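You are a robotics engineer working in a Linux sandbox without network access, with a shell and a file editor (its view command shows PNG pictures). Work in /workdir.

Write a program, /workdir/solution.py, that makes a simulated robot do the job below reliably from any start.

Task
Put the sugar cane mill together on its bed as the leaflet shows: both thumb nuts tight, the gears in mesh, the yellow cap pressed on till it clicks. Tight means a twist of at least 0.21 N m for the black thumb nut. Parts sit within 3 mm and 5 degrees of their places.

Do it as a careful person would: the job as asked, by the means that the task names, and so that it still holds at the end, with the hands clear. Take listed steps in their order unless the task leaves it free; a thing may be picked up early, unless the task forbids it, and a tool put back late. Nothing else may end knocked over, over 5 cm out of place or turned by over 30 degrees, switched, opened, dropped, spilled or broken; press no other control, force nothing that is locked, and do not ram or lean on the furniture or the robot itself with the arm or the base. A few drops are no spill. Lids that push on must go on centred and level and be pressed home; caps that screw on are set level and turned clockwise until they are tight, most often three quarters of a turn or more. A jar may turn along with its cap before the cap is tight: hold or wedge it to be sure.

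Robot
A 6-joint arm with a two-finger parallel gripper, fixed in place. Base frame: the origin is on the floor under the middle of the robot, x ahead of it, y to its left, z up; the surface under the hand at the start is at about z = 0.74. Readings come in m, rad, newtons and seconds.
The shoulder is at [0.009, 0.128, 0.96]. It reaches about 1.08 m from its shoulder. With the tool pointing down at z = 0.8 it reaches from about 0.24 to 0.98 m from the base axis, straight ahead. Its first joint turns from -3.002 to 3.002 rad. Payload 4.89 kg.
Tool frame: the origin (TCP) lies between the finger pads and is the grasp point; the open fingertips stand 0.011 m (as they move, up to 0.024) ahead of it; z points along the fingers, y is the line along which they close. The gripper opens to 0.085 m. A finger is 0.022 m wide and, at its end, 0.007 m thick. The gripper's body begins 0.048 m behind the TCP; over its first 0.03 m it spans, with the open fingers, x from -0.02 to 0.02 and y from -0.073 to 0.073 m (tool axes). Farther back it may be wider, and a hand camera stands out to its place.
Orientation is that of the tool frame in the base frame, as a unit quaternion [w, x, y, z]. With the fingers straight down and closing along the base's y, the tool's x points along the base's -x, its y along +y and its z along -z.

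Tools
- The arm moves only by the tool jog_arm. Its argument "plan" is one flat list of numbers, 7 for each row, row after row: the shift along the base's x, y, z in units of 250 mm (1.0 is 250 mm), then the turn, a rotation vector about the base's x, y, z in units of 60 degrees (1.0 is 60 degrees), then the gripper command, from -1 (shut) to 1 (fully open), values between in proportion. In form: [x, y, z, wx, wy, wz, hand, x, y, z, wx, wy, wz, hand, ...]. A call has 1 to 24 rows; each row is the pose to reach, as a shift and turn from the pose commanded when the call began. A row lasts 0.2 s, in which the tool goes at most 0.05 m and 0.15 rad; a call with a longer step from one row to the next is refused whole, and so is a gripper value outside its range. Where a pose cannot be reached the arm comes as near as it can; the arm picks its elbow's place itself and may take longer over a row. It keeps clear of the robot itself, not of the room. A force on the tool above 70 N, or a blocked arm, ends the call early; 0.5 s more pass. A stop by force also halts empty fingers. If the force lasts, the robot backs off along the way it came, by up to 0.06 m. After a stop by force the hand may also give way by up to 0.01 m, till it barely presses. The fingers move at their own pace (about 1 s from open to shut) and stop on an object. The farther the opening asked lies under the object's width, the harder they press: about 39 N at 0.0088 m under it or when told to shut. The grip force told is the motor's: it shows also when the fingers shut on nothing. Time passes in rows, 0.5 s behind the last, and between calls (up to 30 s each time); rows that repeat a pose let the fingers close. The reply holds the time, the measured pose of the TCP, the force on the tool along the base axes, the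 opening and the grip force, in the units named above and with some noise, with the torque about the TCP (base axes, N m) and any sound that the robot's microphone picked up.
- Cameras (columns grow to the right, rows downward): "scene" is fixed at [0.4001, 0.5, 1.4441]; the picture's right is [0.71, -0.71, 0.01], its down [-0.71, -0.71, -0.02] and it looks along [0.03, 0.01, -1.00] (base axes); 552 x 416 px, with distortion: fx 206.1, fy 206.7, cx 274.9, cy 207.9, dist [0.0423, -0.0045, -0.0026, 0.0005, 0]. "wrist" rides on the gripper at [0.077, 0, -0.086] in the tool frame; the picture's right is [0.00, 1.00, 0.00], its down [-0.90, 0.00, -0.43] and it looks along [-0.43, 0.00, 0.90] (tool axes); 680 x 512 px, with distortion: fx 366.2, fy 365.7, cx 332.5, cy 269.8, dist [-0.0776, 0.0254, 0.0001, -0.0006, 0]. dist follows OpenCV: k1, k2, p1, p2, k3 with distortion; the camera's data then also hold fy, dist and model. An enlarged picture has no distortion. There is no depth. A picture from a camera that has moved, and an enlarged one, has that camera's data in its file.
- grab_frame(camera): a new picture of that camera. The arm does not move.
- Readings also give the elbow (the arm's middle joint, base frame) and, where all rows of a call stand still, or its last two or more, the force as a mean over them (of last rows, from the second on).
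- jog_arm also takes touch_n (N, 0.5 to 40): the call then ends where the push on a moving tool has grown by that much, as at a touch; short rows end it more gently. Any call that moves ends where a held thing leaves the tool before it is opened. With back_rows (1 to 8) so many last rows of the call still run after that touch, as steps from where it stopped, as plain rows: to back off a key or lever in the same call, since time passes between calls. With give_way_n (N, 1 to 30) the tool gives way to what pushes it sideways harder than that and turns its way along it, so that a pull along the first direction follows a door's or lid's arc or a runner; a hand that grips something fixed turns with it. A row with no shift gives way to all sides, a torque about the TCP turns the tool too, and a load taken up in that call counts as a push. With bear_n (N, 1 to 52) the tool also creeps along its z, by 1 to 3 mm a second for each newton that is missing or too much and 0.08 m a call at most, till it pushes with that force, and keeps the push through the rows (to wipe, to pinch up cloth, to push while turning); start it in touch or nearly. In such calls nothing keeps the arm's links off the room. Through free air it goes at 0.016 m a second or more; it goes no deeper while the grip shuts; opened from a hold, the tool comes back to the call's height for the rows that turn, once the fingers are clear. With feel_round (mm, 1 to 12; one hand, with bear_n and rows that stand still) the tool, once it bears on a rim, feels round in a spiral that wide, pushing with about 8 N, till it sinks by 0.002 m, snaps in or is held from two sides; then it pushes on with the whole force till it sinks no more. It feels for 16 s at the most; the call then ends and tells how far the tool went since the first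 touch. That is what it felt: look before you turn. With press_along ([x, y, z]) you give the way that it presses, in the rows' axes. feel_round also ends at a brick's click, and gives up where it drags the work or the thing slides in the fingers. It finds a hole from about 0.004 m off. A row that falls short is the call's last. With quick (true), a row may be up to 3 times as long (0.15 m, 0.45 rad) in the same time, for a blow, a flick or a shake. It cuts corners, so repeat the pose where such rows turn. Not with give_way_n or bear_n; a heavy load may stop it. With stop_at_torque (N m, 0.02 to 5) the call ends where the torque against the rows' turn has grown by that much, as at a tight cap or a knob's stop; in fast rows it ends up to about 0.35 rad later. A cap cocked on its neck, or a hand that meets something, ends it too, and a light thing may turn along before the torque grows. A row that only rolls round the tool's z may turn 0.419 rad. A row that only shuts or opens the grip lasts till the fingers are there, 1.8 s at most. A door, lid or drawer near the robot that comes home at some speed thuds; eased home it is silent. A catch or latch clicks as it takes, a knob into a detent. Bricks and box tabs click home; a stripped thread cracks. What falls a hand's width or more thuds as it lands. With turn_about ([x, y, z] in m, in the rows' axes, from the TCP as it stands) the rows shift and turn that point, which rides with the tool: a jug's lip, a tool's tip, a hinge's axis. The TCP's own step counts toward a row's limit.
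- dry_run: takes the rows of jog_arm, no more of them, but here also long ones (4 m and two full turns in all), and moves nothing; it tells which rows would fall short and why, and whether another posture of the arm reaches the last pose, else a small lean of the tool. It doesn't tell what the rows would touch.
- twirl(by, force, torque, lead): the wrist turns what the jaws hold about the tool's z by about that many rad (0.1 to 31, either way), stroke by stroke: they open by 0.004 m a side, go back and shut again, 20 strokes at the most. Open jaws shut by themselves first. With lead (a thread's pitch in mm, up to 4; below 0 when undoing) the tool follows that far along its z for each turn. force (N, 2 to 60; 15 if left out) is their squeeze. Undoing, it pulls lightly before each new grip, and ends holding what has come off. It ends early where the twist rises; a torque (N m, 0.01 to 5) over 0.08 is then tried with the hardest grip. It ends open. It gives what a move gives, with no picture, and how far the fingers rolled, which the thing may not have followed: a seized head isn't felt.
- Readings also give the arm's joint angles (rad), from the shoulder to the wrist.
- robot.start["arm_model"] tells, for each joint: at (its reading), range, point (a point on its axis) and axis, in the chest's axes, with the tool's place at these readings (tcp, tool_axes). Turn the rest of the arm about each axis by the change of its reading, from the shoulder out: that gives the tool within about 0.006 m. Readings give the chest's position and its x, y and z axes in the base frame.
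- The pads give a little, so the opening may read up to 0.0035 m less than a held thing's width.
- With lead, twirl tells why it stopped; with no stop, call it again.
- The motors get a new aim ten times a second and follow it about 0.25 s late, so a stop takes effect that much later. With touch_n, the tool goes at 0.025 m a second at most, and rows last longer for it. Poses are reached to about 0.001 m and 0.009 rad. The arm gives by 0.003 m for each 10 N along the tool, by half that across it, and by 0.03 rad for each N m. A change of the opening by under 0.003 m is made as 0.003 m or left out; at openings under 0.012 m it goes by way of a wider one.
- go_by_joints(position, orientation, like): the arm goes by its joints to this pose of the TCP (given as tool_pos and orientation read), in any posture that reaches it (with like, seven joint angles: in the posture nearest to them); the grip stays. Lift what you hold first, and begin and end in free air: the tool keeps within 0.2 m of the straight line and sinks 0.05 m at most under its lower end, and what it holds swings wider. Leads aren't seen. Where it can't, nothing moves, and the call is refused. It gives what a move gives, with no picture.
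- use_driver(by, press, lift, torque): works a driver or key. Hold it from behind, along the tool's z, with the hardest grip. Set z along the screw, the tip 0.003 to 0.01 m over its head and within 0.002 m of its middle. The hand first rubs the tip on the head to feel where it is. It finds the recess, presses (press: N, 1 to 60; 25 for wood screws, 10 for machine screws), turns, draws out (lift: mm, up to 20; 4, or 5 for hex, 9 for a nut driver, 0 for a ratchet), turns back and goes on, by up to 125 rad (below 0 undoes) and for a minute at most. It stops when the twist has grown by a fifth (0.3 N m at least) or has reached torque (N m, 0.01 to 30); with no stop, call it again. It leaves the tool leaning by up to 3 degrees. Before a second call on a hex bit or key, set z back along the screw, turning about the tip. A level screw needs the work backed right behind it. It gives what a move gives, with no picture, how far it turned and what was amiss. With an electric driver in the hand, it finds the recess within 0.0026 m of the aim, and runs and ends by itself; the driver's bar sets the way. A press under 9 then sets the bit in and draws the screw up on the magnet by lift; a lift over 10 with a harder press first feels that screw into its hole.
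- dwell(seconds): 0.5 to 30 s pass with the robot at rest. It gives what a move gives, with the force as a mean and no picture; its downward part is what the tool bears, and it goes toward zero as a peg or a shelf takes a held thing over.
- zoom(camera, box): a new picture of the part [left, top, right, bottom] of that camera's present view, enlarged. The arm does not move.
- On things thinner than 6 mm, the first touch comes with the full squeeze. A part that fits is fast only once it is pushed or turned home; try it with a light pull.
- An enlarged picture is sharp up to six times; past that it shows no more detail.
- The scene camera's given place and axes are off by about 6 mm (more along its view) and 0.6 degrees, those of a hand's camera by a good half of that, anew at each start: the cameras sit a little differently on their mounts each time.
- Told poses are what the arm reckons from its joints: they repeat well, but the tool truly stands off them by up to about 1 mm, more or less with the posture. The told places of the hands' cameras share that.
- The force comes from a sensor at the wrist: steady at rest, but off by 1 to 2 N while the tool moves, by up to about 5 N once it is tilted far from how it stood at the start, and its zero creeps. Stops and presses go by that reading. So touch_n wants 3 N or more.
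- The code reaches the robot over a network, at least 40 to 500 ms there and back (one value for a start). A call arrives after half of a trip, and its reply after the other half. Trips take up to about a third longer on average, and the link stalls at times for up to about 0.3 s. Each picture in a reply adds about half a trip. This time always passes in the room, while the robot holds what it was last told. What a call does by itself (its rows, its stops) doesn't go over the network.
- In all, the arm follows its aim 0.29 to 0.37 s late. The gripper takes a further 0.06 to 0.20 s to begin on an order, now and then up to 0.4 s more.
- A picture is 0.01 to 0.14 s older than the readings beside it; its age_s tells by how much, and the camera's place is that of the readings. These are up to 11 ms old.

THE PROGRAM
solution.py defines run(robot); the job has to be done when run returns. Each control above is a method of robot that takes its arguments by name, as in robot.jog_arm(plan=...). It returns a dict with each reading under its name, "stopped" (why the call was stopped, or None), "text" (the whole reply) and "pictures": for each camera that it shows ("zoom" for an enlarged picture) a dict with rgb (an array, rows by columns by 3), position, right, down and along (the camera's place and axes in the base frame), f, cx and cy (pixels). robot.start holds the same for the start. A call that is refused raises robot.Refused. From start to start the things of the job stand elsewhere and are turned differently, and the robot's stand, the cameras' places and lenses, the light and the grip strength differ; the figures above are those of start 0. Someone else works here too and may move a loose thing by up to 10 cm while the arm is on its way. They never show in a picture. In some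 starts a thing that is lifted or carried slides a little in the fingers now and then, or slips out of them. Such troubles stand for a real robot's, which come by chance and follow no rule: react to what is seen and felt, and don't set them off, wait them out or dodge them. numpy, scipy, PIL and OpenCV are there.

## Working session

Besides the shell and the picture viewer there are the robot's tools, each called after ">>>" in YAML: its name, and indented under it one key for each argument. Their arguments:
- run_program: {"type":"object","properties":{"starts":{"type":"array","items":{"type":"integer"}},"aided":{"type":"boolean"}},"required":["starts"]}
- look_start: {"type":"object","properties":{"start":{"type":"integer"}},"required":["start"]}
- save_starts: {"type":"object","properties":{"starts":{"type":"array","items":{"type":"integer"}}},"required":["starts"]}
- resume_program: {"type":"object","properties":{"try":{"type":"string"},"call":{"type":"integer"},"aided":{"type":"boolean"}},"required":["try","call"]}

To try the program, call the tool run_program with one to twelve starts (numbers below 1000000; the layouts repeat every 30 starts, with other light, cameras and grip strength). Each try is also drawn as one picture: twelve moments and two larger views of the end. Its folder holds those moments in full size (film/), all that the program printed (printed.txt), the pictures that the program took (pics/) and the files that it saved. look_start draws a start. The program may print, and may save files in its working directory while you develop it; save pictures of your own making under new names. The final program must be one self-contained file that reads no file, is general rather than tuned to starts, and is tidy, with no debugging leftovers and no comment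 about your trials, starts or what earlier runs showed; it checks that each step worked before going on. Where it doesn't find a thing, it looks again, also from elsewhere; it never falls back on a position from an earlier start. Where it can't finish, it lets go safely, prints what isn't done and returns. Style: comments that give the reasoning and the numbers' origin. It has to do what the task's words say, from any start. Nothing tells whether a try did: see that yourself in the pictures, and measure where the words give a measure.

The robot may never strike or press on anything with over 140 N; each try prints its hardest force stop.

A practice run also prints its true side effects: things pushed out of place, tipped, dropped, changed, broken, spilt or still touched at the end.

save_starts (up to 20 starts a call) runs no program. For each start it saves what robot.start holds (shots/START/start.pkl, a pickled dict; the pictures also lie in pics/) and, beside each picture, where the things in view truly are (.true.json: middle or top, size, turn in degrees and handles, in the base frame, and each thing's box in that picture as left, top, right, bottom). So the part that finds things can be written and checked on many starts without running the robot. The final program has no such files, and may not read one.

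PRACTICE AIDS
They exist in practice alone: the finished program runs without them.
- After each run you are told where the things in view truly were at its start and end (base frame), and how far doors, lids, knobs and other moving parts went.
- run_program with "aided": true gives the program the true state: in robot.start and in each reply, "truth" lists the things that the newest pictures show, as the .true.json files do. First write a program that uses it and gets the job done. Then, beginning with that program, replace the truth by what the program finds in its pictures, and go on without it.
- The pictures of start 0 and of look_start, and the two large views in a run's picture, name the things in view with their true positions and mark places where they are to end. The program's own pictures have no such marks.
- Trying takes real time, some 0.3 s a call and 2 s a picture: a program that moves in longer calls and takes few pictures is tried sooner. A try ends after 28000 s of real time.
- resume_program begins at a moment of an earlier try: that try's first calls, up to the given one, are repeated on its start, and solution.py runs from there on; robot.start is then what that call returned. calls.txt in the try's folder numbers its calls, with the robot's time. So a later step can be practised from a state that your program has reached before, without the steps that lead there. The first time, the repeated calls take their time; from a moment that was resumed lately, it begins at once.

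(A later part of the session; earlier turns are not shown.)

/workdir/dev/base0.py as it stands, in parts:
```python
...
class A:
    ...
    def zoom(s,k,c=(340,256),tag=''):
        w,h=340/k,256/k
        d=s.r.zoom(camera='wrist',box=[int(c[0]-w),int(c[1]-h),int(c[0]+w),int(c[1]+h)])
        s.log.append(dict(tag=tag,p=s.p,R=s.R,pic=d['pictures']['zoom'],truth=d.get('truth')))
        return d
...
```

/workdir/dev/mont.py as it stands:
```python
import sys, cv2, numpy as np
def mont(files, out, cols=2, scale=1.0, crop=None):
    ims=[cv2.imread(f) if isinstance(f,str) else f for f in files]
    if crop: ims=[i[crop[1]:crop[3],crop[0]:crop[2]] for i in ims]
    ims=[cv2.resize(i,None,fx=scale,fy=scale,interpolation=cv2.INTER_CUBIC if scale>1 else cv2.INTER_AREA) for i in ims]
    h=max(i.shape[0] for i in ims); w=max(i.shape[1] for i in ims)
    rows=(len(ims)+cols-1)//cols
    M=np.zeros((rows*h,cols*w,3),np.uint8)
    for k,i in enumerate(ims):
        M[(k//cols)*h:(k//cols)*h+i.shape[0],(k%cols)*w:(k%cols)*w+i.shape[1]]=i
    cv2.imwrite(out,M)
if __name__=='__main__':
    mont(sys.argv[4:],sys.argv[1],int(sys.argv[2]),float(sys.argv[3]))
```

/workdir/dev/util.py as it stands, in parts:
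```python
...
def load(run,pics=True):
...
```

```bash
cd /workdir && cat src/80_look* dev/head.py dev/tail_trace.py dev/util.py dev/ed.py dev/t_truth.py; ls dev runs
```

```text
# ---------------------------------------------------------------------------- looking round

# Changes to a wanted view, the smallest first: their cost, turn, pitch and the factor on its distance.
VIEW_CHANGES = sorted((abs(yaw) + 3 * abs(pitch) + 4 * (factor - 1), yaw, pitch, factor) for yaw, pitch, factor
                      in itertools.product(np.arange(-5, 6) * 0.5, np.arange(-5, 4) * 0.15, (1, 1.25)))


def aimed(point, distance, yaw, pitch):
    """The tool's pose that puts a point in the middle of the camera's view, at this distance."""
    axes = hand_down(yaw, pitch)
    camera = axes @ MOUNT
    return shift(*(point - camera[:3, 3] - distance * camera[:3, 2])) @ axes


class Lookout:
    """Takes the hand about the table, and keeps the scene up to date with what its camera sees."""

    def __init__(self, arm):
        self.arm, self.scene = arm, None
        self.bearings = itertools.cycle((0.8, -0.8, 1.6, -1.6, 0.0))
        self.bearing = 0.0          # of the next looks, from straight outwards; it changes after a setback
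        self.surveys = 0

    def room(self):
        return Room(self.arm, self.scene.things(), self.scene.level)

    def travel(self, end, load=()):
        """Go to a pose over whatever is in the way. A load is kept low, where a slip does least harm."""
        hand = (hand_shape(round(self.arm.opening, 3)), np.eye(4))
        for margin in (0.012, 0.006) if load else (0.03, 0.01):
            route = self.room().route(end, [hand, *load], margin)
            if route:
                return self.arm.move(*route)
        raise Setback("no clear way was found")

    def look(self, point, distance, span, yaw=0.0, pitch=0.0, part=None):
        """A picture of a point, from as near to the view asked for as leaves `part` in sight and the hand room."""
        room, least, best = self.room(), np.inf, None
        for cost, more_yaw, more_pitch, factor in VIEW_CHANGES:
            pose = aimed(point, distance * factor, heading(point) + yaw + more_yaw, pitch + more_pitch)
            if cost < least and room.gap(hand_shape(FULL_OPENING), pose, 0.03) == 0.03 and room.reaches(pose):
                if part:
                    points, eye = part.skin[::20], (pose @ MOUNT)[:3, 3]
                    cost += 5 * np.any([thing.hides(points, eye, 0) for thing in self.scene.things(part)], 0).mean()
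                if cost < least:
                    least, best = cost, pose
        if best is None:
            raise Setback("no place to look from was found")
        if np.abs(best - self.arm.pose).max() > 0.01:
            self.travel(best)
        if self.arm.opening < FULL_OPENING - 3 * MM:
            self.arm.set_opening(FULL_OPENING)
        return self.arm.picture(point, span)

    def bed_guesses(self):
        """Places to look for the bed: green areas in the scene camera's picture, then all round the robot."""
        picture = self.arm.robot.grab_frame(camera="scene")["pictures"]["scene"]
        yield from (pose[:3, 3] for pose in green_patches(View(picture), TABLE_NOMINAL + FLOOR_HEIGHT))
        for angle in heading(self.arm.pose[:3, 3]) + np.array([0, 0.6, 1.2, -0.6, -1.2]):
            yield np.array([0.68 * np.cos(angle), 0.68 * np.sin(angle), TABLE_NOMINAL + FLOOR_HEIGHT])

    def find_bed(self):
        """The bed's pose to a few millimetres. The hand keeps above anything that could stand on the table."""
        for point in self.bed_guesses():
            poses = (aimed(point, 0.45, heading(point), pitch) for pitch in (0.1, 0, -0.2, 0.3))
            pose = next((pose for pose in poses if self.arm.solve(pose) is not None), None)
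            if pose is not None:
                self.arm.move(pose)
                view = self.arm.picture(point, 0.6)
                for patch in green_patches(view, point[2]):
                    # The spout faces the robot, and the middle hole lies 17.5 mm behind the tray's middle.
                    guess = patch @ turn(z=np.pi * (patch[:3, 1] @ point < 0)) @ shift(y=17.5 * MM)
                    score, bed = search([view], BED, [guess @ turn(z=yaw * DEG) for yaw in range(-8, 9)],
                                        offsets_within(0.03, 2 * MM))
                    if score > 0.4:
                        return bed
        raise Setback("the bed was not seen")

    def set_up(self):
        """Find the bed, calibrate the camera on it and find the parts."""
        arm = self.arm
        arm.mount_error = np.eye(4)
        self.scene = Scene(self.find_bed())
        bed = self.scene.bed.pose
        middle = carry(bed, (0, -0.015, 0))
        back = heading(bed[:3, 1]) - heading(middle) + 0.2 * self.bearing
        views = [self.look(middle, 0.3, 0.25, back + yaw) for yaw in (0, 1.5, 2.6, -2.6, -1.5)]
        views.append(self.look(middle, 0.36, 0.25, back, -0.4))
        arm.mount_error, bed = calibrate(views, arm.picture(carry(arm.pose, (0.011, 0, -0.005)), 0.125), bed)
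        self.scene = Scene(bed)
        self.take_stock()

    def survey(self):
        """Overlapping pictures of the whole table, aimed differently each time."""
        bed, views, odd = self.scene.bed.pose, [], self.surveys % 2
        xs = (-0.52, -0.28, 0, 0.28, 0.52) if odd else (-0.45, -0.15, 0.15, 0.45)
        for x, y in [(x, -0.13 - 0.04 * odd) for x in xs] + [(x, 0.12) for x in xs[::-1]]:
            point = carry(bed, (x, y, -FLOOR_HEIGHT))
            yaw = heading(bed[:3, 1]) - 0.6 * x - heading(point) + 0.3 * odd + 0.3 * self.bearing
            views.append(self.look(point, 0.46, 0.62, yaw, 0.3 if odd else 0.15))
        self.surveys += 1
        self.scene.find_backdrop(views)
        self.scene.mistaken.clear()
        return views

    def take_stock(self, near=None, fallen=False):
        """Look for the missing parts: round the point where one was lost, if any, then twice all over the table."""
        scene = self.scene
        for sweep in range(near is None, 3):
            if sweep == 0:
                near = near * (1, 1, 0) + scene.level * UP
                views = [self.look(near, 0.38, 0.5, self.bearing + yaw, 0.15) for yaw in (0, 1.3, -1.3)]
            else:
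                views = self.survey()
            # A false sighting may have stood in the way of a true one, so each refusal earns another search.
            for _ in range(3):
                scene.find_parts(views, fallen or sweep == 2)
                if all([self.check(part) for part in scene.doubtful[:]]):
                    break
            if not any(map(scene.missing, KINDS)):
                return

    def check(self, part):
        """Measure a loose part from near by, from two sides if need be; if it is not there, forget it."""
        scene, views, flat = self.scene, [], lean(part.pose[:3, 2]) < 8 * DEG
        for yaw in (0, 1.4):
            views.append(self.look(part.middle, 0.28, 0.07 + 2.4 * part.shape.size, self.bearing + yaw, part=part))
            # One view cannot tell how high a part that lies or leans is propped up.
            if (flat or len(views) == 2) and scene.confirm(part, views[-1:] if flat else views, 0.012):
                if part in scene.doubtful:
                    scene.doubtful.remove(part)
                return True
        scene.forget(part)
        return False

    def inspect(self, part):
        """Measure a part and what stands round it, any of which may have been moved; whether it is there."""
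        scene = self.scene
        view = self.look(part.middle, 0.28, 0.36, self.bearing, part=part)
        gone = [other for other in scene.loose
                if other is not part and scene.in_full_view(other, view) and not scene.confirm(other, [view])]
        for other in gone + [part]:
            if not self.check(other):
                self.take_stock(other.middle)
        if part in scene.loose and part.kind in SQUARES and upright(part.pose):
            shape, step = SQUARES[part.kind]
            view = self.arm.picture(carry(part.pose, shape.middle), 0.05)
            poses = [part.pose @ turn(z=yaw) for yaw in np.arange(0, 89 * DEG, step)]
            score, pose = search([view], shape, poses, offsets_within(0.8 * MM, 0.4 * MM), blur=2.5)
            DEBUG("square", 0, score, inverse(part.pose) @ pose)
            part.pose = frame(pose[:3, :3], part.pose[:3, 3])
        return part in scene.loose

    def on_place(self, place, view):
        """The part that a picture shows on a place or above it on its shaft, or None."""
        kind, things = place.kind, self.scene.things()
        yaws = {KING: (0, 22, 45, 67), SIDE: (0, 22, 45, 67), GEAR: range(-15, 15, 3), CRANK: range(-12, 13)}
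        poses = [place.pose @ turn(z=yaw * DEG) for yaw in yaws.get(kind, (0,))]
        offsets = offsets_within(1 * MM, 0.5 * MM) + spaced(-1 * MM, place.mouth, 0.5 * MM)[:, None, None] * UP
        pose = search([view], kind.shape, poses, offsets.reshape(-1, 3), things, blur=2.5)[1]
        pose = fit([view], kind.shape, pose, [0.5 * MM, 0.5 * MM, 1.5 * MM, 0.01, 0.01, 0.03 if kind.period else 1e-4],
                   pose @ shift(*kind.shape.middle), things, (5, 3, 2, 1))
        score = search([view], kind.shape, [pose], things=things)[0]
        DEBUG("on_place " + kind.name, 0, score, inverse(place.pose) @ pose)
        return kind.at(pose) if score > LIKELY else None


# ---- dev harness ----
import pickle as _pk, time as _time, os as _os, traceback as _tb
class Rec:
    def __init__(s,robot):
        s._r=robot; s.start=robot.start; s.Refused=robot.Refused; s.n=0; s.time=robot.start['time']; s.f=open('rec.pkl','wb'); s.dump('start',{},robot.start)
    def dump(s,name,kw,d):
        d=dict(d); 
        if d.get('pictures'): d['pictures']={k:{**v,'rgb':cv2.imencode('.jpg',np.asarray(v['rgb']),[1,98,cv2.IMWRITE_JPEG_SAMPLING_FACTOR,0x111111])[1]} for k,v in d['pictures'].items()}
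        _pk.dump((name,kw,d),s.f); s.f.flush()
    def __getattr__(s,name):
        fn=getattr(s._r,name)
        def call(**kw):
            d=fn(**kw); s.n+=1; s.time=d.get('time',s.time); s.dump(name,kw,d); s.last=d
            if d.get('heard') or d.get('stopped') and 'force on the tool changed' not in d['stopped']: _log('      **',name,d.get('heard'),d.get('stopped'))
            return d
        return call
np.set_printoptions(precision=2,suppress=True,linewidth=200,legacy='1.25')
RESUME=None
_T={}
def _log(*a):
    r=_T['robot']; print(f"[{r.n:4d} {r.time:6.0f}]",*a,file=_T['f'],flush=True)
def _six(T): return six_of(T)/np.r_[[MM]*3,[DEG]*3]
def DEBUG(name,tilt,score,pose):
    if name.split()[0] in ('confirm','square','on_place','in'): _log('     ',name,round(float(score),2),_six(pose).round(1))
def _bedxy(p): return (carry(inverse(_T['job'].scene.bed.pose),p)*1e3).round(0)
def _d(a):
    if isinstance(a,Plan):
        T=a.part.pose@a.grasp.tool
        return f'<{a.part.kind.name} at {_bedxy(a.part.middle)} worth {a.worth:.1f} lean {lean(T[:3,2])/DEG:.0f} w {a.grasp.width*1e3:.0f} open {a.opening*1e3:.0f} slide {np.linalg.norm(a.slide)*1e3:.0f} lifts {a.grasp.lifts} goal_up {a.goal is not None and upright(a.goal)}>'
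    if isinstance(a,Thing): return f'<{a.kind.name} {_bedxy(a.middle)} tilt {np.arccos(np.clip(a.pose[2,2],-1,1))/DEG:.0f}>'
    if isinstance(a,Place): return a.kind.name
    if isinstance(a,np.ndarray): return str(_bedxy(a if a.ndim==1 else a[:3,3]))
    return str(a)[:30]
def _trace(cls,name,after=None,before=True):
    fn=getattr(cls,name)
    def w(self,*a,**k):
        if before: _log(name,*map(_d,a),k or '')
        try: r=fn(self,*a,**k)
        except Setback as e: _log('  !!',name,e); raise
        if after: _log('  ',name,'->',after(self,r,*a))
        return r
    setattr(cls,name,w)
def _save(job):
    sc=job.scene
    if sc is None or not job.places or job.hold: return
    _pk.dump(dict(M=job.arm.mount_error,bias=job.arm.bias,B=sc.bed.pose,white=sc.white,L=sc.leaflet and sc.leaflet.pose,parts=[[(KINDS.index(p.kind),p.pose) for p in l] for l in (sc.loose,sc.fitted)],
        places=[(p.tried,p.done,p.fastened) for p in job.places],lost=job.lost_at),open(f'state_{job.robot.n}.pkl','wb'))
def _load(job,path):
    d=_pk.load(open(path,'rb')); job.arm.mount_error,job.arm.bias=d['M'],d['bias']; sc=job.lookout.scene=Scene(d['B']); sc.white=d['white']; sc.leaflet=Thing(LEAFLET,d['L'])
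    sc.loose,sc.fitted=[[KINDS[k].at(p) for k,p in l] for l in d['parts']]; job.places=[Place(d['B'],*s) for s in STEPS]; job.lost_at=d['lost']
    for p,s in zip(job.places,d['places']): p.tried,p.done,p.fastened=s
_init=Job.__init__
def _i(self,robot): _init(self,robot); _T['job']=self
Job.__init__=_i
_ch=Job.clear_hand
def _c(self): _save(self); _ch(self)
Job.clear_hand=_c
for _n in ('go_at','take','put_down','square_up','make_way','in_place'): _trace(Job,_n)
_trace(Job,'grip',lambda s,r,*a:(round(s.arm.opening*1e3,1),s.arm.squeeze,(_six(inverse(a[0].part.pose@a[0].grasp.tool)@s.arm.pose)).round(1)),False)
_trace(Job,'lower',lambda s,r,p,g:(r,_six(inverse(g)@s.hold.thing.pose).round(1)),False)
_trace(Job,'carry_over',lambda s,r,g,h:_six(inverse(raised(g,h))@s.hold.thing.pose).round(1),False)
_trace(Job,'tighten',lambda s,r,g:(r,round(s.hold.height(g)*1e3,1)),False)
_trace(Job,'press_home',lambda s,r:(r,s.arm.heard,s.arm.force),False)
_trace(Lookout,'take_stock',lambda s,r,*a:[k.name for k in KINDS if s.scene.missing(k)])
_trace(Lookout,'survey'); _trace(Lookout,'inspect')
_trace(Lookout,'check',lambda s,r,p:(r,_d(p)),False)
_trace(Lookout,'set_up',lambda s,r:(_six(s.arm.mount_error),_six(s.scene.bed.pose)),False)
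_feel=Arm.feel
def _f(self,way,step=1*MM,force=3.0):
    p=self.pose; r=_feel(self,way,step,force)
    if r: _log('      touch after',round(apart(p,self.pose)*1e3,1),'of',round(np.linalg.norm(way)*1e3,1),'at',force,'N')
    return r
Arm.feel=_f
_run=run
def run(robot):
    robot=Rec(robot); _T.update(robot=robot,f=open('trace.txt','w'))
    if RESUME:
        Job.set_up=lambda self:_load(self,RESUME) or True
        _go=Job.go_at; Job.go_at=lambda self,place:place.done or _go(self,place)
    try: _run(robot)
    except Exception: print(_tb.format_exc())
    print('time',robot.time,'calls',robot.n)
import sys,pickle,glob; sys.path.insert(0,'/workdir/dev')
from lib import *
from mont import mont
np.set_printoptions(precision=2,suppress=True,linewidth=200)
def load(run,pics=True):
    if not str(run).startswith('/'): run=glob.glob(f'/workdir/runs/{int(run):03d}_*')[0]
    out=[]; f=open(run+'/rec.pkl','rb')
    while True:
        try: n,kw,d=pickle.load(f)
        except EOFError: return out
        if pics and d.get('pictures'):
            for v in d['pictures'].values(): v['rgb']=cv2.imdecode(v['rgb'],1)
        out.append((n,kw,d))
def overlay(view,items,k=1.5,gamma=0.8):
    im=cv2.resize((255*(view.rgb[...,::-1]/255.)**gamma).astype(np.uint8),None,fx=k,fy=k,interpolation=cv2.INTER_CUBIC)
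    for it in items:
        E,pose=it[:2]; col=it[2] if len(it)>2 else (255,0,255)
        if isinstance(E,Shape): E=view.edges(E,pose)
        for u in view.pixels(carry(pose,E[:,:3])): cv2.circle(im,tuple(np.round(((u+.5)*k-.5)*16).astype(int).tolist()),14,col,-1,cv2.LINE_AA,4)
    return im
def views_of(run,mount=np.eye(4)):
    V=[];w=0.085
    for n,kw,d in load(run):
        w=d.get('gripper_width',w)
        if n=='zoom': v=View(d['pictures']['zoom'],mount,w); v.w=w; v.truth=d.get('truth'); V.append(v)
    return V
def survey_of(s):
    import os
    if os.path.exists(f'/workdir/runs/012_start{s}'):
        M,B,n=pickle.load(open(f'/workdir/runs/012_start{s}/cal.pkl','rb')); V=views_of(f'/workdir/runs/012_start{s}',M)
        return V[-n:],B,V
    M,B=pickle.load(open('/workdir/dev/cal7c.pkl','rb'))[s]
    V=views_of(f'/workdir/runs/007_start{s}',M)
    return V[-15:-7],B,V
def sub(path,a,b):
    s=open(path).read(); assert s.count(a)==1,(path,a,s.count(a)); open(path,'w').write(s.replace(a,b))
def cut(path,a,b,new):
    s=open(path).read(); i=s.index(a); j=s.index(b,i) if b else len(s); open(path,'w').write(s[:i]+new+s[j:])
from util import *
run,name=sys.argv[1],sys.argv[2]; a,b=map(int,sys.argv[3:5])
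L=load('/workdir/runs/'+run,False)
for i,(n,kw,d) in enumerate(L):
    if a<=i<=b:
        t=[t for t in d.get('truth') or [] if name in t['name']]
        print(i,n,d.get('time'),d.get('tool_pos'),d.get('force'),d.get('gripper_width'),[(x['centre'],x['tilt'],x['yaw']) for x in t] if n=='zoom' else '', d.get('stopped') and d['stopped'][:50] or '')
dev:
base0.py
bed0.py
beds.pkl
build.sh
cal13.pkl
cal7.pkl
cal7b.pkl
cal7c.pkl
ed.py
head.py
layout.py
lib.py
meas.py
meas2.py
meas3.py
mont.py
scene_0.pkl
scene_1.pkl
scene_10.pkl
scene_11.pkl
scene_12.pkl
scene_13.pkl
scene_14.pkl
scene_15.pkl
scene_16.pkl
scene_17.pkl
scene_19.pkl
scene_3.pkl
scene_4.pkl
scene_5.pkl
scene_6.pkl
scene_7.pkl
scene_8.pkl
scene_9.pkl
showlog.py
src_bak1
state_0.pkl
state_1.pkl
state_10.pkl
state_11.pkl
state_12.pkl
state_13.pkl
state_14.pkl
state_15.pkl
state_16.pkl
state_17.pkl
state_2.pkl
state_3.pkl
state_4.pkl
state_5.pkl
state_6.pkl
state_7.pkl
state_8.pkl
state_9.pkl
t_bed.py
t_cal.py
t_cal2.py
t_cal3.py
t_col.py
t_crop.py
t_find.py
t_kind.py
t_plan.py
t_truth.py
tail_exp.py
tail_survey.py
tail_survey2.py
tail_trace.py
truth.py
util.py
vis0.py

runs:
002_start0
003_start11
004_start0
005_start13
006_start13
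007_start0
007_start12
007_start16
007_start19
007_start4
007_start7
008_start2
009_start2
010_start2
011_start4
012_start1
012_start10
012_start11
012_start13
012_start14
012_start15
012_start17
012_start3
012_start5
012_start6
012_start8
012_start9
013_start0
013_start10
013_start16
013_start4
```

```bash
cd /workdir && grep -n -B12 -A3 "would not slide" runs/013_start10/trace.txt | head -70
```

```text
5-[  40    105]       confirm side roller 0.68 [-0.7 -0.2  0.6  0.   0.3  0. ]
6-[  40    105]    check -> (True, '<side roller [-294. -100.  -11.] tilt 90>')
7-[  40    105]    take_stock -> []
8-[  40    105]    set_up -> (array([-0.89, -0.59, -3.32, -0.1 , -0.16, -0.05]), array([545.94, 544.59, 775.66,   0.  ,   0.  , -45.28]))
9-[  40    105] inspect <crank [-2. 69. -5.] tilt 0> 
10-[  43    113]       confirm crank 0.73 [-0.2 -0.6 -0.  -0.   0.   0.5]
11-[  43    113]    check -> (True, '<crank [-2. 69. -5.] tilt 0>')
12-[  43    113] make_way <crank [-2. 69. -5.] tilt 0> 0.0015 
13-[  43    113] take <crank at [-2. 69. -5.] worth 4.1 lean 10 w 16 open 28 slide 65 lifts True goal_up True> 
14-[  47    126]       confirm crank 0.51 [-0.5  0.4 -0.1  0.   0.1 -0.3]
15-[  50    131]    grip -> (15.9, 25.7, array([-0.7, -0.3, -0.1,  0.2,  0.2,  0.1]))
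16-[  52    133]       touch after 3.4 of 65.0 at 8 N
17:[  54    136]   !! take the crank would not slide free
18:[  54    136]   !! make_way the crank would not slide free
19-[  54    136] inspect <crank [-1. 71. -5.] tilt 0> 
20-[  57    146]       confirm king roller 0.74 [-0.3 -0.2 -0.1  0.1 -0.   4.3]
21-[  58    146]       confirm crank 0.77 [ 0.1 -1.4 -0.1 -0.  -0.   0.3]
22-[  58    146]    check -> (True, '<crank [-0. 71. -5.] tilt 0>')
23-[  58    146] make_way <crank [-0. 71. -5.] tilt 0> 0.0015 
24-[  58    146] take <crank at [-0. 71. -5.] worth 4.3 lean 0 w 16 open 23 slide 60 lifts True goal_up True> 
25-[  61    155]       confirm crank 0.78 [ 1.9  1.5 -0.1 -0.   0.  -0.4]
26-[  64    160]    grip -> (15.9, 24.1, array([ 0. , -0.4, -0.4, -0.3, -0.3,  0.2]))
27-[  66    161]       touch after 2.6 of 60.0 at 8 N
28:[  68    165]   !! take the crank would not slide free
29:[  68    165]   !! make_way the crank would not slide free
30-[  68    165] inspect <crank [ 1. 75. -6.] tilt 1> 
31-[  71    171]       confirm king roller 0.71 [-0.   0.3  0.  -0.1 -0.  -3. ]
32-[  72    171]       confirm crank 0.78 [-2.  -0.2 -0.1 -0.1  0.   0.1]
33-[  72    171]    check -> (True, '<crank [-0. 74. -6.] tilt 0>')
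34-[  72    171] make_way <crank [-0. 74. -6.] tilt 0> 0.0015 
35-[  72    171] take <crank at [-0. 74. -6.] worth 4.3 lean 0 w 16 open 28 slide 55 lifts True goal_up True> 
36-[  75    179]       confirm crank 0.77 [ 1.6 -0.6 -0.1 -0.   0.   0.3]
37-[  78    184]    grip -> (15.9, 26.8, array([-0.2,  0.2, -0. ,  0. , -0.2,  0.1]))
38-[  80    185]       touch after 2.4 of 55.0 at 8 N
39:[  82    189]   !! take the crank would not slide free
40:[  82    189]   !! make_way the crank would not slide free
41-[  82    189] inspect <crank [ 2. 77. -6.] tilt 1> 
42-[  87    200]       confirm crank 0.76 [-2.5 -0.9 -0.1  0.  -0.1  0.2]
43-[  87    200]    check -> (True, '<crank [ 1. 74. -6.] tilt 1>')
44-[  87    200] make_way <crank [ 1. 74. -6.] tilt 1> 0.0015 
45-[  87    200] take <crank at [ 1. 74. -6.] worth 4.3 lean 1 w 16 open 28 slide 55 lifts True goal_up True> 
46-[  91    211]       confirm crank 0.79 [ 1.2  0.2 -0.1 -0.   0.   0.4]
47-[  94    216]    grip -> (15.9, 27.6, array([ 0.2, -0.3, -0.2, -0.1, -0.2,  0.2]))
48-[  96    218]       touch after 4.0 of 55.0 at 8 N
49:[  98    221]   !! take the crank would not slide free
50:[  98    221]   !! make_way the crank would not slide free
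51-[  98    221] inspect <crank [ 3. 79. -6.] tilt 1> 
52-[ 102    229]       confirm crank 0.77 [-3.4 -0.5 -0.  -0.1  0.   0.3]
53-[ 102    229]    check -> (True, '<crank [ 1. 76. -6.] tilt 1>')
54-[ 102    229] make_way <crank [ 1. 76. -6.] tilt 1> 0.0015 
55-[ 102    229] take <crank at [ 1. 76. -6.] worth 4.3 lean 1 w 16 open 28 slide 55 lifts True goal_up True> 
56-[ 105    238]       confirm crank 0.78 [ 0.8 -0.8 -0.1  0.   0.   0.4]
57-[ 108    243]    grip -> (15.9, 27.9, array([ 0.5,  0.4, -0. , -0.2, -0.3, -0.1]))
58-[ 110    244]       touch after 6.4 of 55.0 at 8 N
59:[ 112    248]   !! take the crank would not slide free
60:[ 112    248]   !! make_way the crank would not slide free
61-[ 112    248] inspect <crank [ 3. 83. -6.] tilt 1> 
62-[ 115    254]       confirm king roller 0.71 [-0.1 -0.1 -0.1 -0.   0.1 -3.7]
63-[ 116    254]       confirm crank 0.78 [-0.9 -0.6 -0.1 -0.1 -0.   0.4]
64-[ 116    254]    check -> (True, '<crank [ 3. 82. -6.] tilt 1>')
65-[ 116    254] make_way <crank [ 3. 82. -6.] tilt 1> 0.0015 
66-[ 116    254] take <crank at [ 3. 82. -6.] worth 4.9 lean 10 w 16 open 28 slide 50 lifts True goal_up True> 
67-[ 120    266]       confirm crank 0.53 [ 0.1  1.2 -0.3 -0.   0.  -0.7]
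68-[ 123    272]    grip -> (15.9, 24.3, array([ 0. , -0.1,  0.4,  0. ,  0. , -0.3]))
69-[ 125    273]       touch after 4.5 of 50.0 at 8 N
70:[ 127    276]   !! take the crank would not slide free
71:[ 127    276]   !! make_way the crank would not slide free
72-[ 127    276] inspect <crank [ 5. 86. -6.] tilt 1> 
73-[ 131    286]       confirm crank 0.79 [-0.9 -0.4 -0.  -0.1 -0.   0.3]
74-[ 131    286]    check -> (True, '<crank [ 5. 85. -6.] tilt 1>')
```

```bash
cd /workdir && grep -n -B9 -A1 "would not slide" runs/013_start0/trace.txt | head -60
```

```text
7-[  38    111] inspect <crank [34. 85. -5.] tilt 0> 
8-[  40    119]       confirm thumb nut 0.79 [ 0.2  0.  -0.   0.  -0.  -0. ]
9-[  41    119]       confirm crank 0.79 [ 0.4  0.4 -0.1  0.   0.  -0. ]
10-[  41    119]    check -> (True, '<crank [34. 85. -5.] tilt 0>')
11-[  41    119] make_way <crank [34. 85. -5.] tilt 0> 0.0015 
12-[  41    119] take <crank at [34. 85. -5.] worth 5.1 lean 0 w 16 open 28 slide 50 lifts True goal_up True> 
13-[  44    127]       confirm crank 0.78 [ 2.9 -0.5 -0.1  0.   0.   0.3]
14-[  47    133]    grip -> (16.0, 37.1, array([ 0.4,  0.1,  0.5,  0.2,  0.3, -0.2]))
15-[  49    135]       touch after 2.4 of 50.0 at 8 N
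16:[  51    139]   !! take the crank would not slide free
17:[  51    139]   !! make_way the crank would not slide free
18-[  51    139] inspect <side roller [-161.  -20.    7.] tilt 46> 
--
31-[  72    187] inspect <crank [35. 91. -5.] tilt 0> 
32-[  76    199]       confirm thumb nut 0.79 [ 0.3  0.   0.   0.  -0.  -0. ]
33-[  77    199]       confirm crank 0.8 [-3.1 -0.9 -0.  -0.   0.   0.1]
34-[  77    199]    check -> (True, '<crank [35. 88. -5.] tilt 0>')
35-[  77    199] make_way <crank [35. 88. -5.] tilt 0> 0.0015 
36-[  77    199] take <crank at [35. 88. -5.] worth 5.1 lean 0 w 16 open 28 slide 50 lifts True goal_up True> 
37-[  80    208]       confirm crank 0.78 [ 1.3  0.8 -0.1  0.   0.  -0.1]
38-[  83    213]    grip -> (16.0, 38.6, array([0.1, 0.1, 0.1, 0.3, 0. , 0.2]))
39-[  85    215]       touch after 3.0 of 50.0 at 8 N
40:[  87    219]   !! take the crank would not slide free
41:[  87    219]   !! make_way the crank would not slide free
42-[  87    219] inspect <crank [36. 92. -5.] tilt 0> 
43-[  90    226]       confirm thumb nut 0.81 [-0.5 -0.1 -0.  -0.  -0.  -0. ]
44-[  91    226]       confirm crank 0.77 [-2.   1.1 -0.   0.1 -0.  -0.3]
45-[  91    226]    check -> (True, '<crank [35. 90. -5.] tilt 0>')
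46-[  91    226] make_way <crank [35. 90. -5.] tilt 0> 0.0015 
47-[  91    226] take <crank at [35. 90. -5.] worth 5.1 lean 0 w 16 open 28 slide 45 lifts True goal_up True> 
48-[  94    235]       confirm crank 0.8 [ 4.4 -1.  -0.1  0.  -0.   0.4]
49-[  97    240]    grip -> (16.0, 32.9, array([ 0.1,  0.3, -0.2,  0.2,  0.1,  0.1]))
50-[  99    242]       touch after 2.7 of 45.0 at 8 N
51:[ 101    246]   !! take the crank would not slide free
52:[ 101    246]   !! make_way the crank would not slide free
53-[ 101    246] inspect <crank [36. 97. -5.] tilt 1> 
54-[ 104    255]       confirm thumb nut 0.82 [ 0.2  0.3  0.1  0.   0.  -0. ]
55-[ 105    255]       confirm crank 0.71 [-3.6 -0.1 -0.3  0.  -0.1 -0.2]
56-[ 105    255]    check -> (True, '<crank [36. 93. -5.] tilt 1>')
57-[ 105    255] make_way <crank [36. 93. -5.] tilt 1> 0.0015 
58-[ 105    255] take <crank at [36. 93. -5.] worth 5.2 lean 1 w 16 open 28 slide 40 lifts True goal_up True> 
59-[ 108    265]       confirm crank 0.8 [ 1.9 -0.  -0.1  0.  -0.   0.4]
60-[ 111    271]    grip -> (16.0, 38.9, array([-0.2,  0.1,  0.6, -0.1,  0.2,  0.3]))
61-[ 113    273]       touch after 3.5 of 40.0 at 8 N
62:[ 115    276]   !! take the crank would not slide free
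63:[ 115    276]   !! make_way the crank would not slide free
64-[ 115    276] inspect <crank [36. 99. -5.] tilt 1> 
65-[ 118    285]       confirm thumb nut 0.8 [ 0.1 -0.1 -0.  -0.   0.  -0. ]
66-[ 119    285]       confirm crank 0.69 [-1.3 -0.2 -0.4  0.1 -0.1  0.5]
67-[ 119    285]    check -> (True, '<crank [36. 97. -6.] tilt 1>')
68-[ 119    285] make_way <crank [36. 97. -6.] tilt 1> 0.0015 
69-[ 119    285] take <crank at [36. 97. -6.] worth 5.2 lean 1 w 16 open 28 slide 40 lifts True goal_up True> 
70-[ 122    295]       confirm crank 0.78 [ 1.4  0.2 -0.1  0.  -0.  -0.6]
71-[ 125    301]    grip -> (16.0, 32.2, array([ 0.4,  0.1,  0.1, -0.2, -0.3, -0.2]))
72-[ 127    303]       touch after 1.9 of 40.0 at 8 N
73:[ 129    307]   !! take the crank would not slide free
74:[ 129    307]   !! make_way the crank would not slide free
75-[ 129    307] inspect <crank [ 37. 101.  -6.] tilt 1> 
76-[ 132    313]       confirm thumb nut 0.77 [ 0.3 -0.2 -0.  -0.  -0.  -0. ]
77-[ 133    313]       confirm crank 0.78 [-0.1  0.1  0.1 -0.  -0.   0.1]
```

```bash
cd /workdir/dev && cat > t_calls.py <<'EOF'
from util import *
run=sys.argv[1]; a,b=map(int,sys.argv[2:4]); name=sys.argv[4] if len(sys.argv)>4 else None
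L=load('/workdir/runs/'+run,False)
for i,(n,kw,d) in enumerate(L):
    if a<=i<=b:
        k={x:v for x,v in kw.items() if x not in('plan','box','camera')}
        if 'plan' in kw: p=np.reshape(kw['plan'],(-1,7)); k['rows']=len(p); k['end']=(p[-1,:3]*250).round(1).tolist()
        t=[(x['centre'],x['tilt'],x['yaw']) for x in d.get('truth') or [] if name and name in x['name']] if n=='zoom' else ''
        print(i,n,k,d.get('time'),d.get('tool_pos'),'F',d.get('force'),d.get('mean force',''),'M',d.get('moment'),d.get('gripper_width'),d.get('gripper_force'),t,d.get('stopped') and d['stopped'][:90] or '')
EOF
python3 t_calls.py 013_start10 47 54 crank; python3 t_calls.py 013_start10 61 68 crank;  python3 t_calls.py 013_start0 44 51 crank; python3 t_calls.py 013_start0 80 87 crank; cat ../shots/10/pics/*wrist.true.json | python3 -c "
import json,sys
d=json.load(sys.stdin)
print([t for t in (d if isinstance(d,list) else d.get('things')) if 'crank' in t['name']])"
```

```text
47 zoom {} None None F None  M None None None [([0.593, 0.595, 0.769], 0, 18.0)] 
48 jog_arm {'rows': 2, 'end': [-0.7, 0.2, -5.2]} 127.6 [0.6102, 0.599, 0.7886] F [-0.1, -0.6, 0.4]  M [0.08, -0.04, 0.0] 0.0281 0.1  
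49 jog_arm {'touch_n': 5, 'rows': 7, 'end': [-4.1, -1.0, -19.5]} 129.8 [0.6054, 0.5981, 0.7693] F [0.2, -0.4, 0.3]  M [0.05, 0.01, 0.0] 0.0281 0.0  
50 jog_arm {'rows': 2, 'end': [0.0, 0.0, 0.0]} 131.3 [0.6054, 0.598, 0.7693] F [-0.1, -0.5, 0.5] [0.27, -0.36, 0.44] M [0.04, -0.04, 0.01] 0.0159 25.7  
51 zoom {} None None F None  M None None None [([0.593, 0.595, 0.769], 0, 18.0)] 
52 jog_arm {'touch_n': 8, 'rows': 17, 'end': [62.8, 16.8, 0.5]} 132.6 [0.6086, 0.5986, 0.7696] F [8.7, 2.7, -0.5]  M [0.06, 0.08, -0.07] 0.0159 25.5  stopped in row 3: the force on the tool changed by as much as was asked; the commanded pos
53 jog_arm {'rows': 2, 'end': [0.0, 0.0, 0.0]} 134.6 [0.6083, 0.5984, 0.7694] F [0.2, -0.2, -0.2] [0.0, -0.52, -0.07] M [0.02, 0.01, 0.0] 0.0236 0.1  
54 jog_arm {'rows': 4, 'end': [4.0, 1.2, 24.2]} 136.2 [0.6091, 0.5995, 0.7936] F [-0.4, -0.7, -0.2]  M [0.09, -0.08, -0.03] 0.0236 0.0  
61 zoom {} None None F None  M None None None [([0.596, 0.596, 0.769], 0, 17.0)] 
62 jog_arm {'rows': 2, 'end': [0.8, 1.1, -5.2]} 156.5 [0.6074, 0.5985, 0.786] F [0.2, -0.2, 0.4]  M [0.03, 0.03, 0.01] 0.0236 0.2  
63 jog_arm {'touch_n': 5, 'rows': 6, 'end': [0.7, -0.1, -16.4]} 158.4 [0.6083, 0.598, 0.77] F [0.2, -1.0, 0.2]  M [0.12, 0.03, 0.01] 0.0236 0.0  
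64 jog_arm {'rows': 2, 'end': [0.0, 0.0, 0.0]} 160.0 [0.6082, 0.598, 0.77] F [-0.1, -1.1, 0.6] [0.26, -0.86, 0.46] M [0.14, -0.05, 0.02] 0.0159 24.1  
65 zoom {} None None F None  M None None None [([0.596, 0.595, 0.769], 0, 17.0)] 
66 jog_arm {'touch_n': 8, 'rows': 16, 'end': [52.0, 30.0, 0.5]} 161.3 [0.6105, 0.5993, 0.7699] F [5.4, 3.4, -0.2]  M [0.01, 0.06, -0.03] 0.0159 23.3  stopped in row 3: the force on the tool changed by as much as was asked; the commanded pos
67 jog_arm {'rows': 2, 'end': [0.0, 0.0, 0.0]} 163.1 [0.6105, 0.5994, 0.7699] F [-0.5, 0.0, -0.1] [-0.11, -0.05, -0.26] M [-0.02, -0.06, 0.01] 0.0236 0.1  
68 jog_arm {'rows': 4, 'end': [-0.1, -0.2, 22.0]} 164.6 [0.6084, 0.5982, 0.792] F [0.6, 0.0, -0.2]  M [0.0, 0.07, 0.0] 0.0236 0.1  
44 zoom {} None None F None  M None None None [([0.701, 0.581, 0.769], 0, 36.0)] 
45 jog_arm {'rows': 2, 'end': [1.8, 1.7, -5.0]} 129.2 [0.6974, 0.5798, 0.7842] F [-0.4, -0.2, 0.4]  M [0.03, -0.04, 0.02] 0.0281 0.0  
46 jog_arm {'touch_n': 5, 'rows': 6, 'end': [0.4, 0.1, -17.0]} 131.3 [0.6976, 0.5797, 0.7676] F [-0.6, -0.4, 0.4]  M [0.06, -0.08, 0.03] 0.0281 0.0  
47 jog_arm {'rows': 2, 'end': [0.0, 0.0, 0.0]} 133.2 [0.6974, 0.5798, 0.7667] F [0.0, 0.1, -0.1] [-0.16, -0.04, 0.32] M [-0.06, 0.15, 0.02] 0.016 37.1  
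48 zoom {} None None F None  M None None None [([0.7, 0.581, 0.769], 0, 36.0)] 
49 jog_arm {'touch_n': 8, 'rows': 13, 'end': [43.3, 25.0, 0.5]} 135.0 [0.6994, 0.5813, 0.767] F [5.8, 4.2, -0.2]  M [-0.01, 0.12, -0.03] 0.016 36.9  stopped in row 2: the force on the tool changed by as much as was asked; the commanded pos
50 jog_arm {'rows': 2, 'end': [0.0, 0.0, 0.0]} 137.5 [0.6996, 0.5813, 0.7669] F [-0.1, -0.4, -0.1] [0.07, -0.26, -0.19] M [0.06, 0.0, 0.01] 0.0231 0.0  
51 jog_arm {'rows': 4, 'end': [0.1, 0.1, 22.0]} 139.3 [0.6977, 0.5798, 0.7889] F [0.0, 1.0, 0.1]  M [-0.13, 0.01, 0.02] 0.0231 0.2  
80 zoom {} None None F None  M None None None [([0.702, 0.583, 0.769], 0, 36.0)] 
81 jog_arm {'rows': 2, 'end': [0.6, 1.3, -4.6]} 209.3 [0.6982, 0.5807, 0.7845] F [0.1, 0.7, 0.5]  M [-0.09, 0.02, 0.02] 0.0284 0.0  
82 jog_arm {'touch_n': 5, 'rows': 6, 'end': [0.1, -0.1, -17.2]} 211.4 [0.6981, 0.5807, 0.7669] F [-0.4, 0.4, 0.5]  M [-0.05, -0.06, 0.03] 0.0284 0.1  
83 jog_arm {'rows': 2, 'end': [0.0, 0.0, 0.0]} 213.3 [0.6982, 0.5806, 0.7672] F [-1.9, -1.0, 2.7] [-0.28, 0.22, 0.91] M [-0.02, -0.06, 0.03] 0.016 38.6  
84 zoom {} None None F None  M None None None [([0.702, 0.583, 0.769], 0, 36.0)] 
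85 jog_arm {'touch_n': 8, 'rows': 13, 'end': [48.3, 12.9, 0.5]} 215.1 [0.7011, 0.5817, 0.7674] F [8.4, 5.7, 0.5]  M [-0.05, 0.03, 0.02] 0.016 38.6  stopped in row 2: the force on the tool changed by as much as was asked; the commanded pos
86 jog_arm {'rows': 2, 'end': [0.0, 0.0, 0.0]} 217.0 [0.7011, 0.5817, 0.7673] F [-0.5, -0.1, 0.4] [-0.46, -0.14, 0.42] M [0.01, -0.05, 0.03] 0.0231 0.0  
87 jog_arm {'rows': 4, 'end': [-0.1, 0.1, 22.0]} 218.7 [0.6986, 0.5808, 0.789] F [-0.2, 0.1, -0.5]  M [0.0, -0.01, 0.01] 0.0231 0.0  
[{'name': 'mill crank', 'centre': [0.593, 0.595, 0.769], 'size': [0.132, 0.025, 0.058], 'yaw': 18.0, 'tilt': 0, 'foot_top_z': [0.74, 0.798], 'box': [577, 285, 615, 343]}]
```

```bash
cd /workdir/dev && grep -n "press_home" ../runs/013_start16/trace.txt; grep -n -i "slide [1-9]" ../runs/013_start16/trace.txt ../runs/013_start0/trace.txt | head -20; python3 - <<'EOF'
from util import *
L=load('/workdir/runs/013_start10',False)
print(L[52][2]['text']); print(L[52][1])
EOF
```

```text
430:[ 663   1694]    press_home -> (True, 'snap', array([ 0.4, -1. , -0.8]))
../runs/013_start16/trace.txt:265:[ 419    912] take <top plate at [ 51. 110. -29.] worth 5.4 lean 0 w 44 open 56 slide 25 lifts True goal_up True> 
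../runs/013_start0/trace.txt:12:[  41    119] take <crank at [34. 85. -5.] worth 5.1 lean 0 w 16 open 28 slide 50 lifts True goal_up True> 
../runs/013_start0/trace.txt:36:[  77    199] take <crank at [35. 88. -5.] worth 5.1 lean 0 w 16 open 28 slide 50 lifts True goal_up True> 
../runs/013_start0/trace.txt:47:[  91    226] take <crank at [35. 90. -5.] worth 5.1 lean 0 w 16 open 28 slide 45 lifts True goal_up True> 
../runs/013_start0/trace.txt:58:[ 105    255] take <crank at [36. 93. -5.] worth 5.2 lean 1 w 16 open 28 slide 40 lifts True goal_up True> 
../runs/013_start0/trace.txt:69:[ 119    285] take <crank at [36. 97. -6.] worth 5.2 lean 1 w 16 open 28 slide 40 lifts True goal_up True> 
../runs/013_start0/trace.txt:80:[ 133    313] take <crank at [ 37. 100.  -6.] worth 5.3 lean 1 w 16 open 28 slide 35 lifts True goal_up True> 
../runs/013_start0/trace.txt:91:[ 147    340] take <crank at [ 39. 104.  -5.] worth 5.3 lean 2 w 16 open 28 slide 30 lifts True goal_up True> 
../runs/013_start0/trace.txt:102:[ 161    366] take <crank at [ 39. 105.  -5.] worth 5.3 lean 2 w 16 open 28 slide 30 lifts True goal_up True> 
../runs/013_start0/trace.txt:113:[ 175    394] take <crank at [ 41. 105.  -5.] worth 5.3 lean 2 w 16 open 28 slide 30 lifts True goal_up True> 
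time: 132.6
tool_pos: [0.6086, 0.5986, 0.7696]
orientation: [0.012, 0.985, 0.149, -0.084]
force: [8.7, 2.7, -0.5]
moment: [0.06, 0.08, -0.07]
gripper_width: 0.0159
gripper_force: 25.5
joint angles: [0.646, 1.066, 0.0, 0.874, 1.782, 1.511, -2.8]
elbow: [0.353, 0.229, 1.1661]
joints allow a turn about the tool's z of: [5.76, -0.175]
chest position: [0.0002, 0.0001, 0.96]
chest axes: [[1.0, 0.0, -0.0001], [0.0, 1.0, -0.0001], [0.0001, 0.0001, 1.0]]
stopped in row 3: the force on the tool changed by as much as was asked; the commanded pose now lies on the row's line, as far along as the tool got
{'plan': [0.014772983225597613, 0.003958408925097245, 0.0001176470588233336, 0.0, 0.0, 0.0, -0.8588235294117648, 0.029545966451195227, 0.007916817850194935, 0.00023529411764711128, 0.0, 0.0, 0.0, -0.8588235294117648, 0.044318949676792396, 0.01187522677529218, 0.00035294117647044487, 0.0, 0.0, 0.0, -0.8588235294117648, 0.05909193290239001, 0.015833635700389426, 0.00047058823529422256, 0.0, 0.0, 0.0, -0.8588235294117648, 0.07386491612798762, 0.01979204462548667, 0.0005882352941175562, 0.0, 0.0, 0.0, -0.8588235294117648, 0.08863789935358524, 0.02375045355058436, 0.0007058823529413338, 0.0, 0.0, 0.0, -0.8588235294117648, 0.1034108825791824, 0.027708862475681606, 0.0008235294117646674, 0.0, 0.0, 0.0, -0.8588235294117648, 0.11818386580478002, 0.03166727140077885, 0.0009411764705884451, 0.0, 0.0, 0.0, -0.8588235294117648, 0.13295684903037763, 0.03562568032587654, 0.0010588235294117787, 0.0, 0.0, 0.0, -0.8588235294117648, 0.14772983225597525, 0.039584089250973786, 0.0011764705882351123, 0.0, 0.0, 0.0, -0.8588235294117648, 0.16250281548157286, 0.04354249817607103, 0.00129411764705889, 0.0, 0.0, 0.0, -0.8588235294117648, 0.17727579870717003, 0.04750090710116872, 0.0014117647058822236, 0.0, 0.0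, 0.0, -0.8588235294117648, 0.19204878193276764, 0.05145931602626597, 0.0015294117647060013, 0.0, 0.0, 0.0, -0.8588235294117648, 0.20682176515836526, 0.05541772495136321, 0.0016470588235293349, 0.0, 0.0, 0.0, -0.8588235294117648, 0.22159474838396287, 0.05937613387646046, 0.0017647058823531125, 0.0, 0.0, 0.0, -0.8588235294117648, 0.23636773160956004, 0.06333454280155815, 0.0018823529411764461, 0.0, 0.0, 0.0, -0.8588235294117648, 0.25114071483515765, 0.06729295172665539, 0.0019999999999997797, 0.0, 0.0, 0.0, -0.8588235294117648], 'touch_n': 8}
```

```bash
cd /workdir/dev && python3 - <<'EOF'
from util import *
L=load('/workdir/runs/013_start16',False)
k=0
for i,(n,kw,d) in enumerate(L):
    if d.get('stopped') and 'plan' in kw:
        p=np.reshape(kw['plan'],(-1,7)); k+=1
        if k<14 or i>640: print(i,(p[-1,:3]*250).round(1),kw.get('touch_n'),d['force'],d['stopped'][:40])
EOF
python3 t_calls.py 013_start16 422 432 plate
```

```text
61 [  0.    0.  -18.8] 3 [-0.3, -0.5, -0.2] stopped in row 13: the force on the tool
80 [  0.    0.  -18.2] 3 [1.5, -1.2, -1.7] stopped in row 8: the force on the tool 
101 [  0.    0.  -18.6] 3 [0.1, -0.5, 0.0] stopped in row 13: the force on the tool
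121 [  0.    0.  -18.3] 3 [0.5, -1.1, -1.6] stopped in row 8: the force on the tool 
144 [  0.   0. -12.] 3.0 [-0.6, -0.7, -2.6] stopped in row 7: the force on the tool 
167 [  0.   0. -12.] 3.0 [-0.2, 0.0, -0.4] stopped in row 10: the force on the tool
204 [  0.   0. -12.] 3.0 [-0.5, -0.6, -0.4] stopped in row 6: the force on the tool 
223 [  0.    0.  -21.9] 3 [0.2, -0.4, -2.3] stopped in row 15: the force on the tool
243 [  0.    0.  -22.8] 3 [0.0, -0.9, -2.5] stopped in row 15: the force on the tool
255 [ 0.   0.  -6.3] 3 [0.3, -1.2, -0.3] stopped in row 3: the force on the tool 
256 [ 0.   0.  -6.3] 6 [0.4, -1.1, -0.4] stopped in row 4: the force on the tool 
258 [ 0.   0.  -5.2] 4 [0.7, -0.7, -0.5] stopped in row 3: the force on the tool 
272 [ 0.  0. -6.] 3 [0.7, -1.1, -0.6] stopped in row 3: the force on the tool 
662 [  0.    0.  -15.5] 3 [0.3, -1.2, -0.7] stopped in row 11: the force on the tool
663 [ 0.  0. -6.] 12 [0.4, -1.0, -0.8] stopped in row 12: the force on the tool
422 zoom {} None None F None  M None None None [([0.515, -0.729, 0.745], 0, -112.0)] 
423 jog_arm {'rows': 2, 'end': [0.4, 0.3, -4.3]} 921.1 [0.5147, -0.7294, 0.7827] F [-0.5, -1.1, -1.3]  M [0.14, -0.06, 0.03] 0.0562 0.1  
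424 jog_arm {'touch_n': 5, 'rows': 7, 'end': [0.5, 0.2, -18.4]} 923.3 [0.5155, -0.7294, 0.7644] F [0.1, -0.9, -1.4]  M [0.13, 0.03, 0.03] 0.0562 0.0  
425 jog_arm {'rows': 2, 'end': [0.0, 0.0, 0.0]} 924.9 [0.5155, -0.7294, 0.7645] F [0.6, -0.9, -1.6] [-0.23, -0.87, -1.26] M [0.08, 0.12, 0.03] 0.0441 23.1  
426 zoom {} None None F None  M None None None [([0.516, -0.729, 0.745], 0, -112.0)] 
427 jog_arm {'touch_n': 8, 'rows': 7, 'end': [25.0, 0.0, 0.5]} 927.4 [0.5402, -0.7289, 0.7645] F [-0.7, -1.3, -1.4]  M [0.35, 0.03, 0.06] 0.0441 24.0  
428 jog_arm {'rows': 13, 'end': [-66.9, 113.2, 173.9]} 931.1 [0.474, -0.6159, 0.939] F [0.0, -1.4, -3.9]  M [0.19, 0.03, 0.02] 0.0441 23.5  
429 zoom {} None None F None  M None None None [([0.474, -0.616, 0.92], 1, -135.0)] 
430 jog_arm {'rows': 3, 'end': [-0.2, 0.3, -9.7]} 933.2 [0.474, -0.6159, 0.9287] F [0.2, -1.3, -4.1]  M [0.18, 0.04, 0.02] 0.0441 23.6  
431 jog_arm {'rows': 2, 'end': [-0.7, 0.2, -1.3]} 934.4 [0.4731, -0.616, 0.9279] F [0.1, -1.2, -3.8]  M [0.17, 0.04, 0.01] 0.0441 23.4  
432 jog_arm {'touch_n': 3, 'rows': 24, 'end': [0.0, 0.0, -35.5]} 940.1 [0.4729, -0.6158, 0.8924] F [0.1, -1.1, -4.2]  M [0.14, 0.03, 0.02] 0.0441 23.8  
```

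```bash
cd /workdir && cat runs/013_start10/calls.txt | sed -n 48,56p; cat > solution.py <<'EOF'
import numpy as np
def run(robot):
    g=-0.8588
    def jog(d,n=2,**k):
        rows=[[*(np.array(d)*(i+1)/n/250),0,0,0,g] for i in range(n)]+[[*(np.array(d)/250),0,0,0,g]]*2
        r=robot.jog_arm(plan=np.ravel(rows).tolist(),**k)
        print(np.round(d,1),r['tool_pos'],r.get('mean force'),r['moment'],r['gripper_width'],r['stopped'])
        return r
    def truth():
        r=robot.zoom(camera='wrist',box=[0,0,680,512])
        print([(t['centre'],t['tilt'],t['yaw'],t['foot_top_z']) for t in r['truth'] if 'crank' in t['name']])
    u=np.array([.966,.259,0])
    truth()
    for k in range(4): jog(u*2)
    truth()
    jog([0,0,-1]); jog(u*2); jog(u*2)
    truth()
    jog([0,0,2]); jog(u*2); jog(u*2)
    truth()
    jog([0,0,-1])
    for k in range(10):
        r=jog(u*5,3)
        if np.linalg.norm(r['force'])>40: break
        if k%3==2: truth()
    truth()
EOF
```

```text
48 127.6 s jog_arm
49 129.8 s jog_arm
50 131.3 s jog_arm
51 131.4 s zoom
52 132.6 s jog_arm
53 134.6 s jog_arm
54 136.2 s jog_arm
55 143.8 s jog_arm
56 145.7 s jog_arm
```

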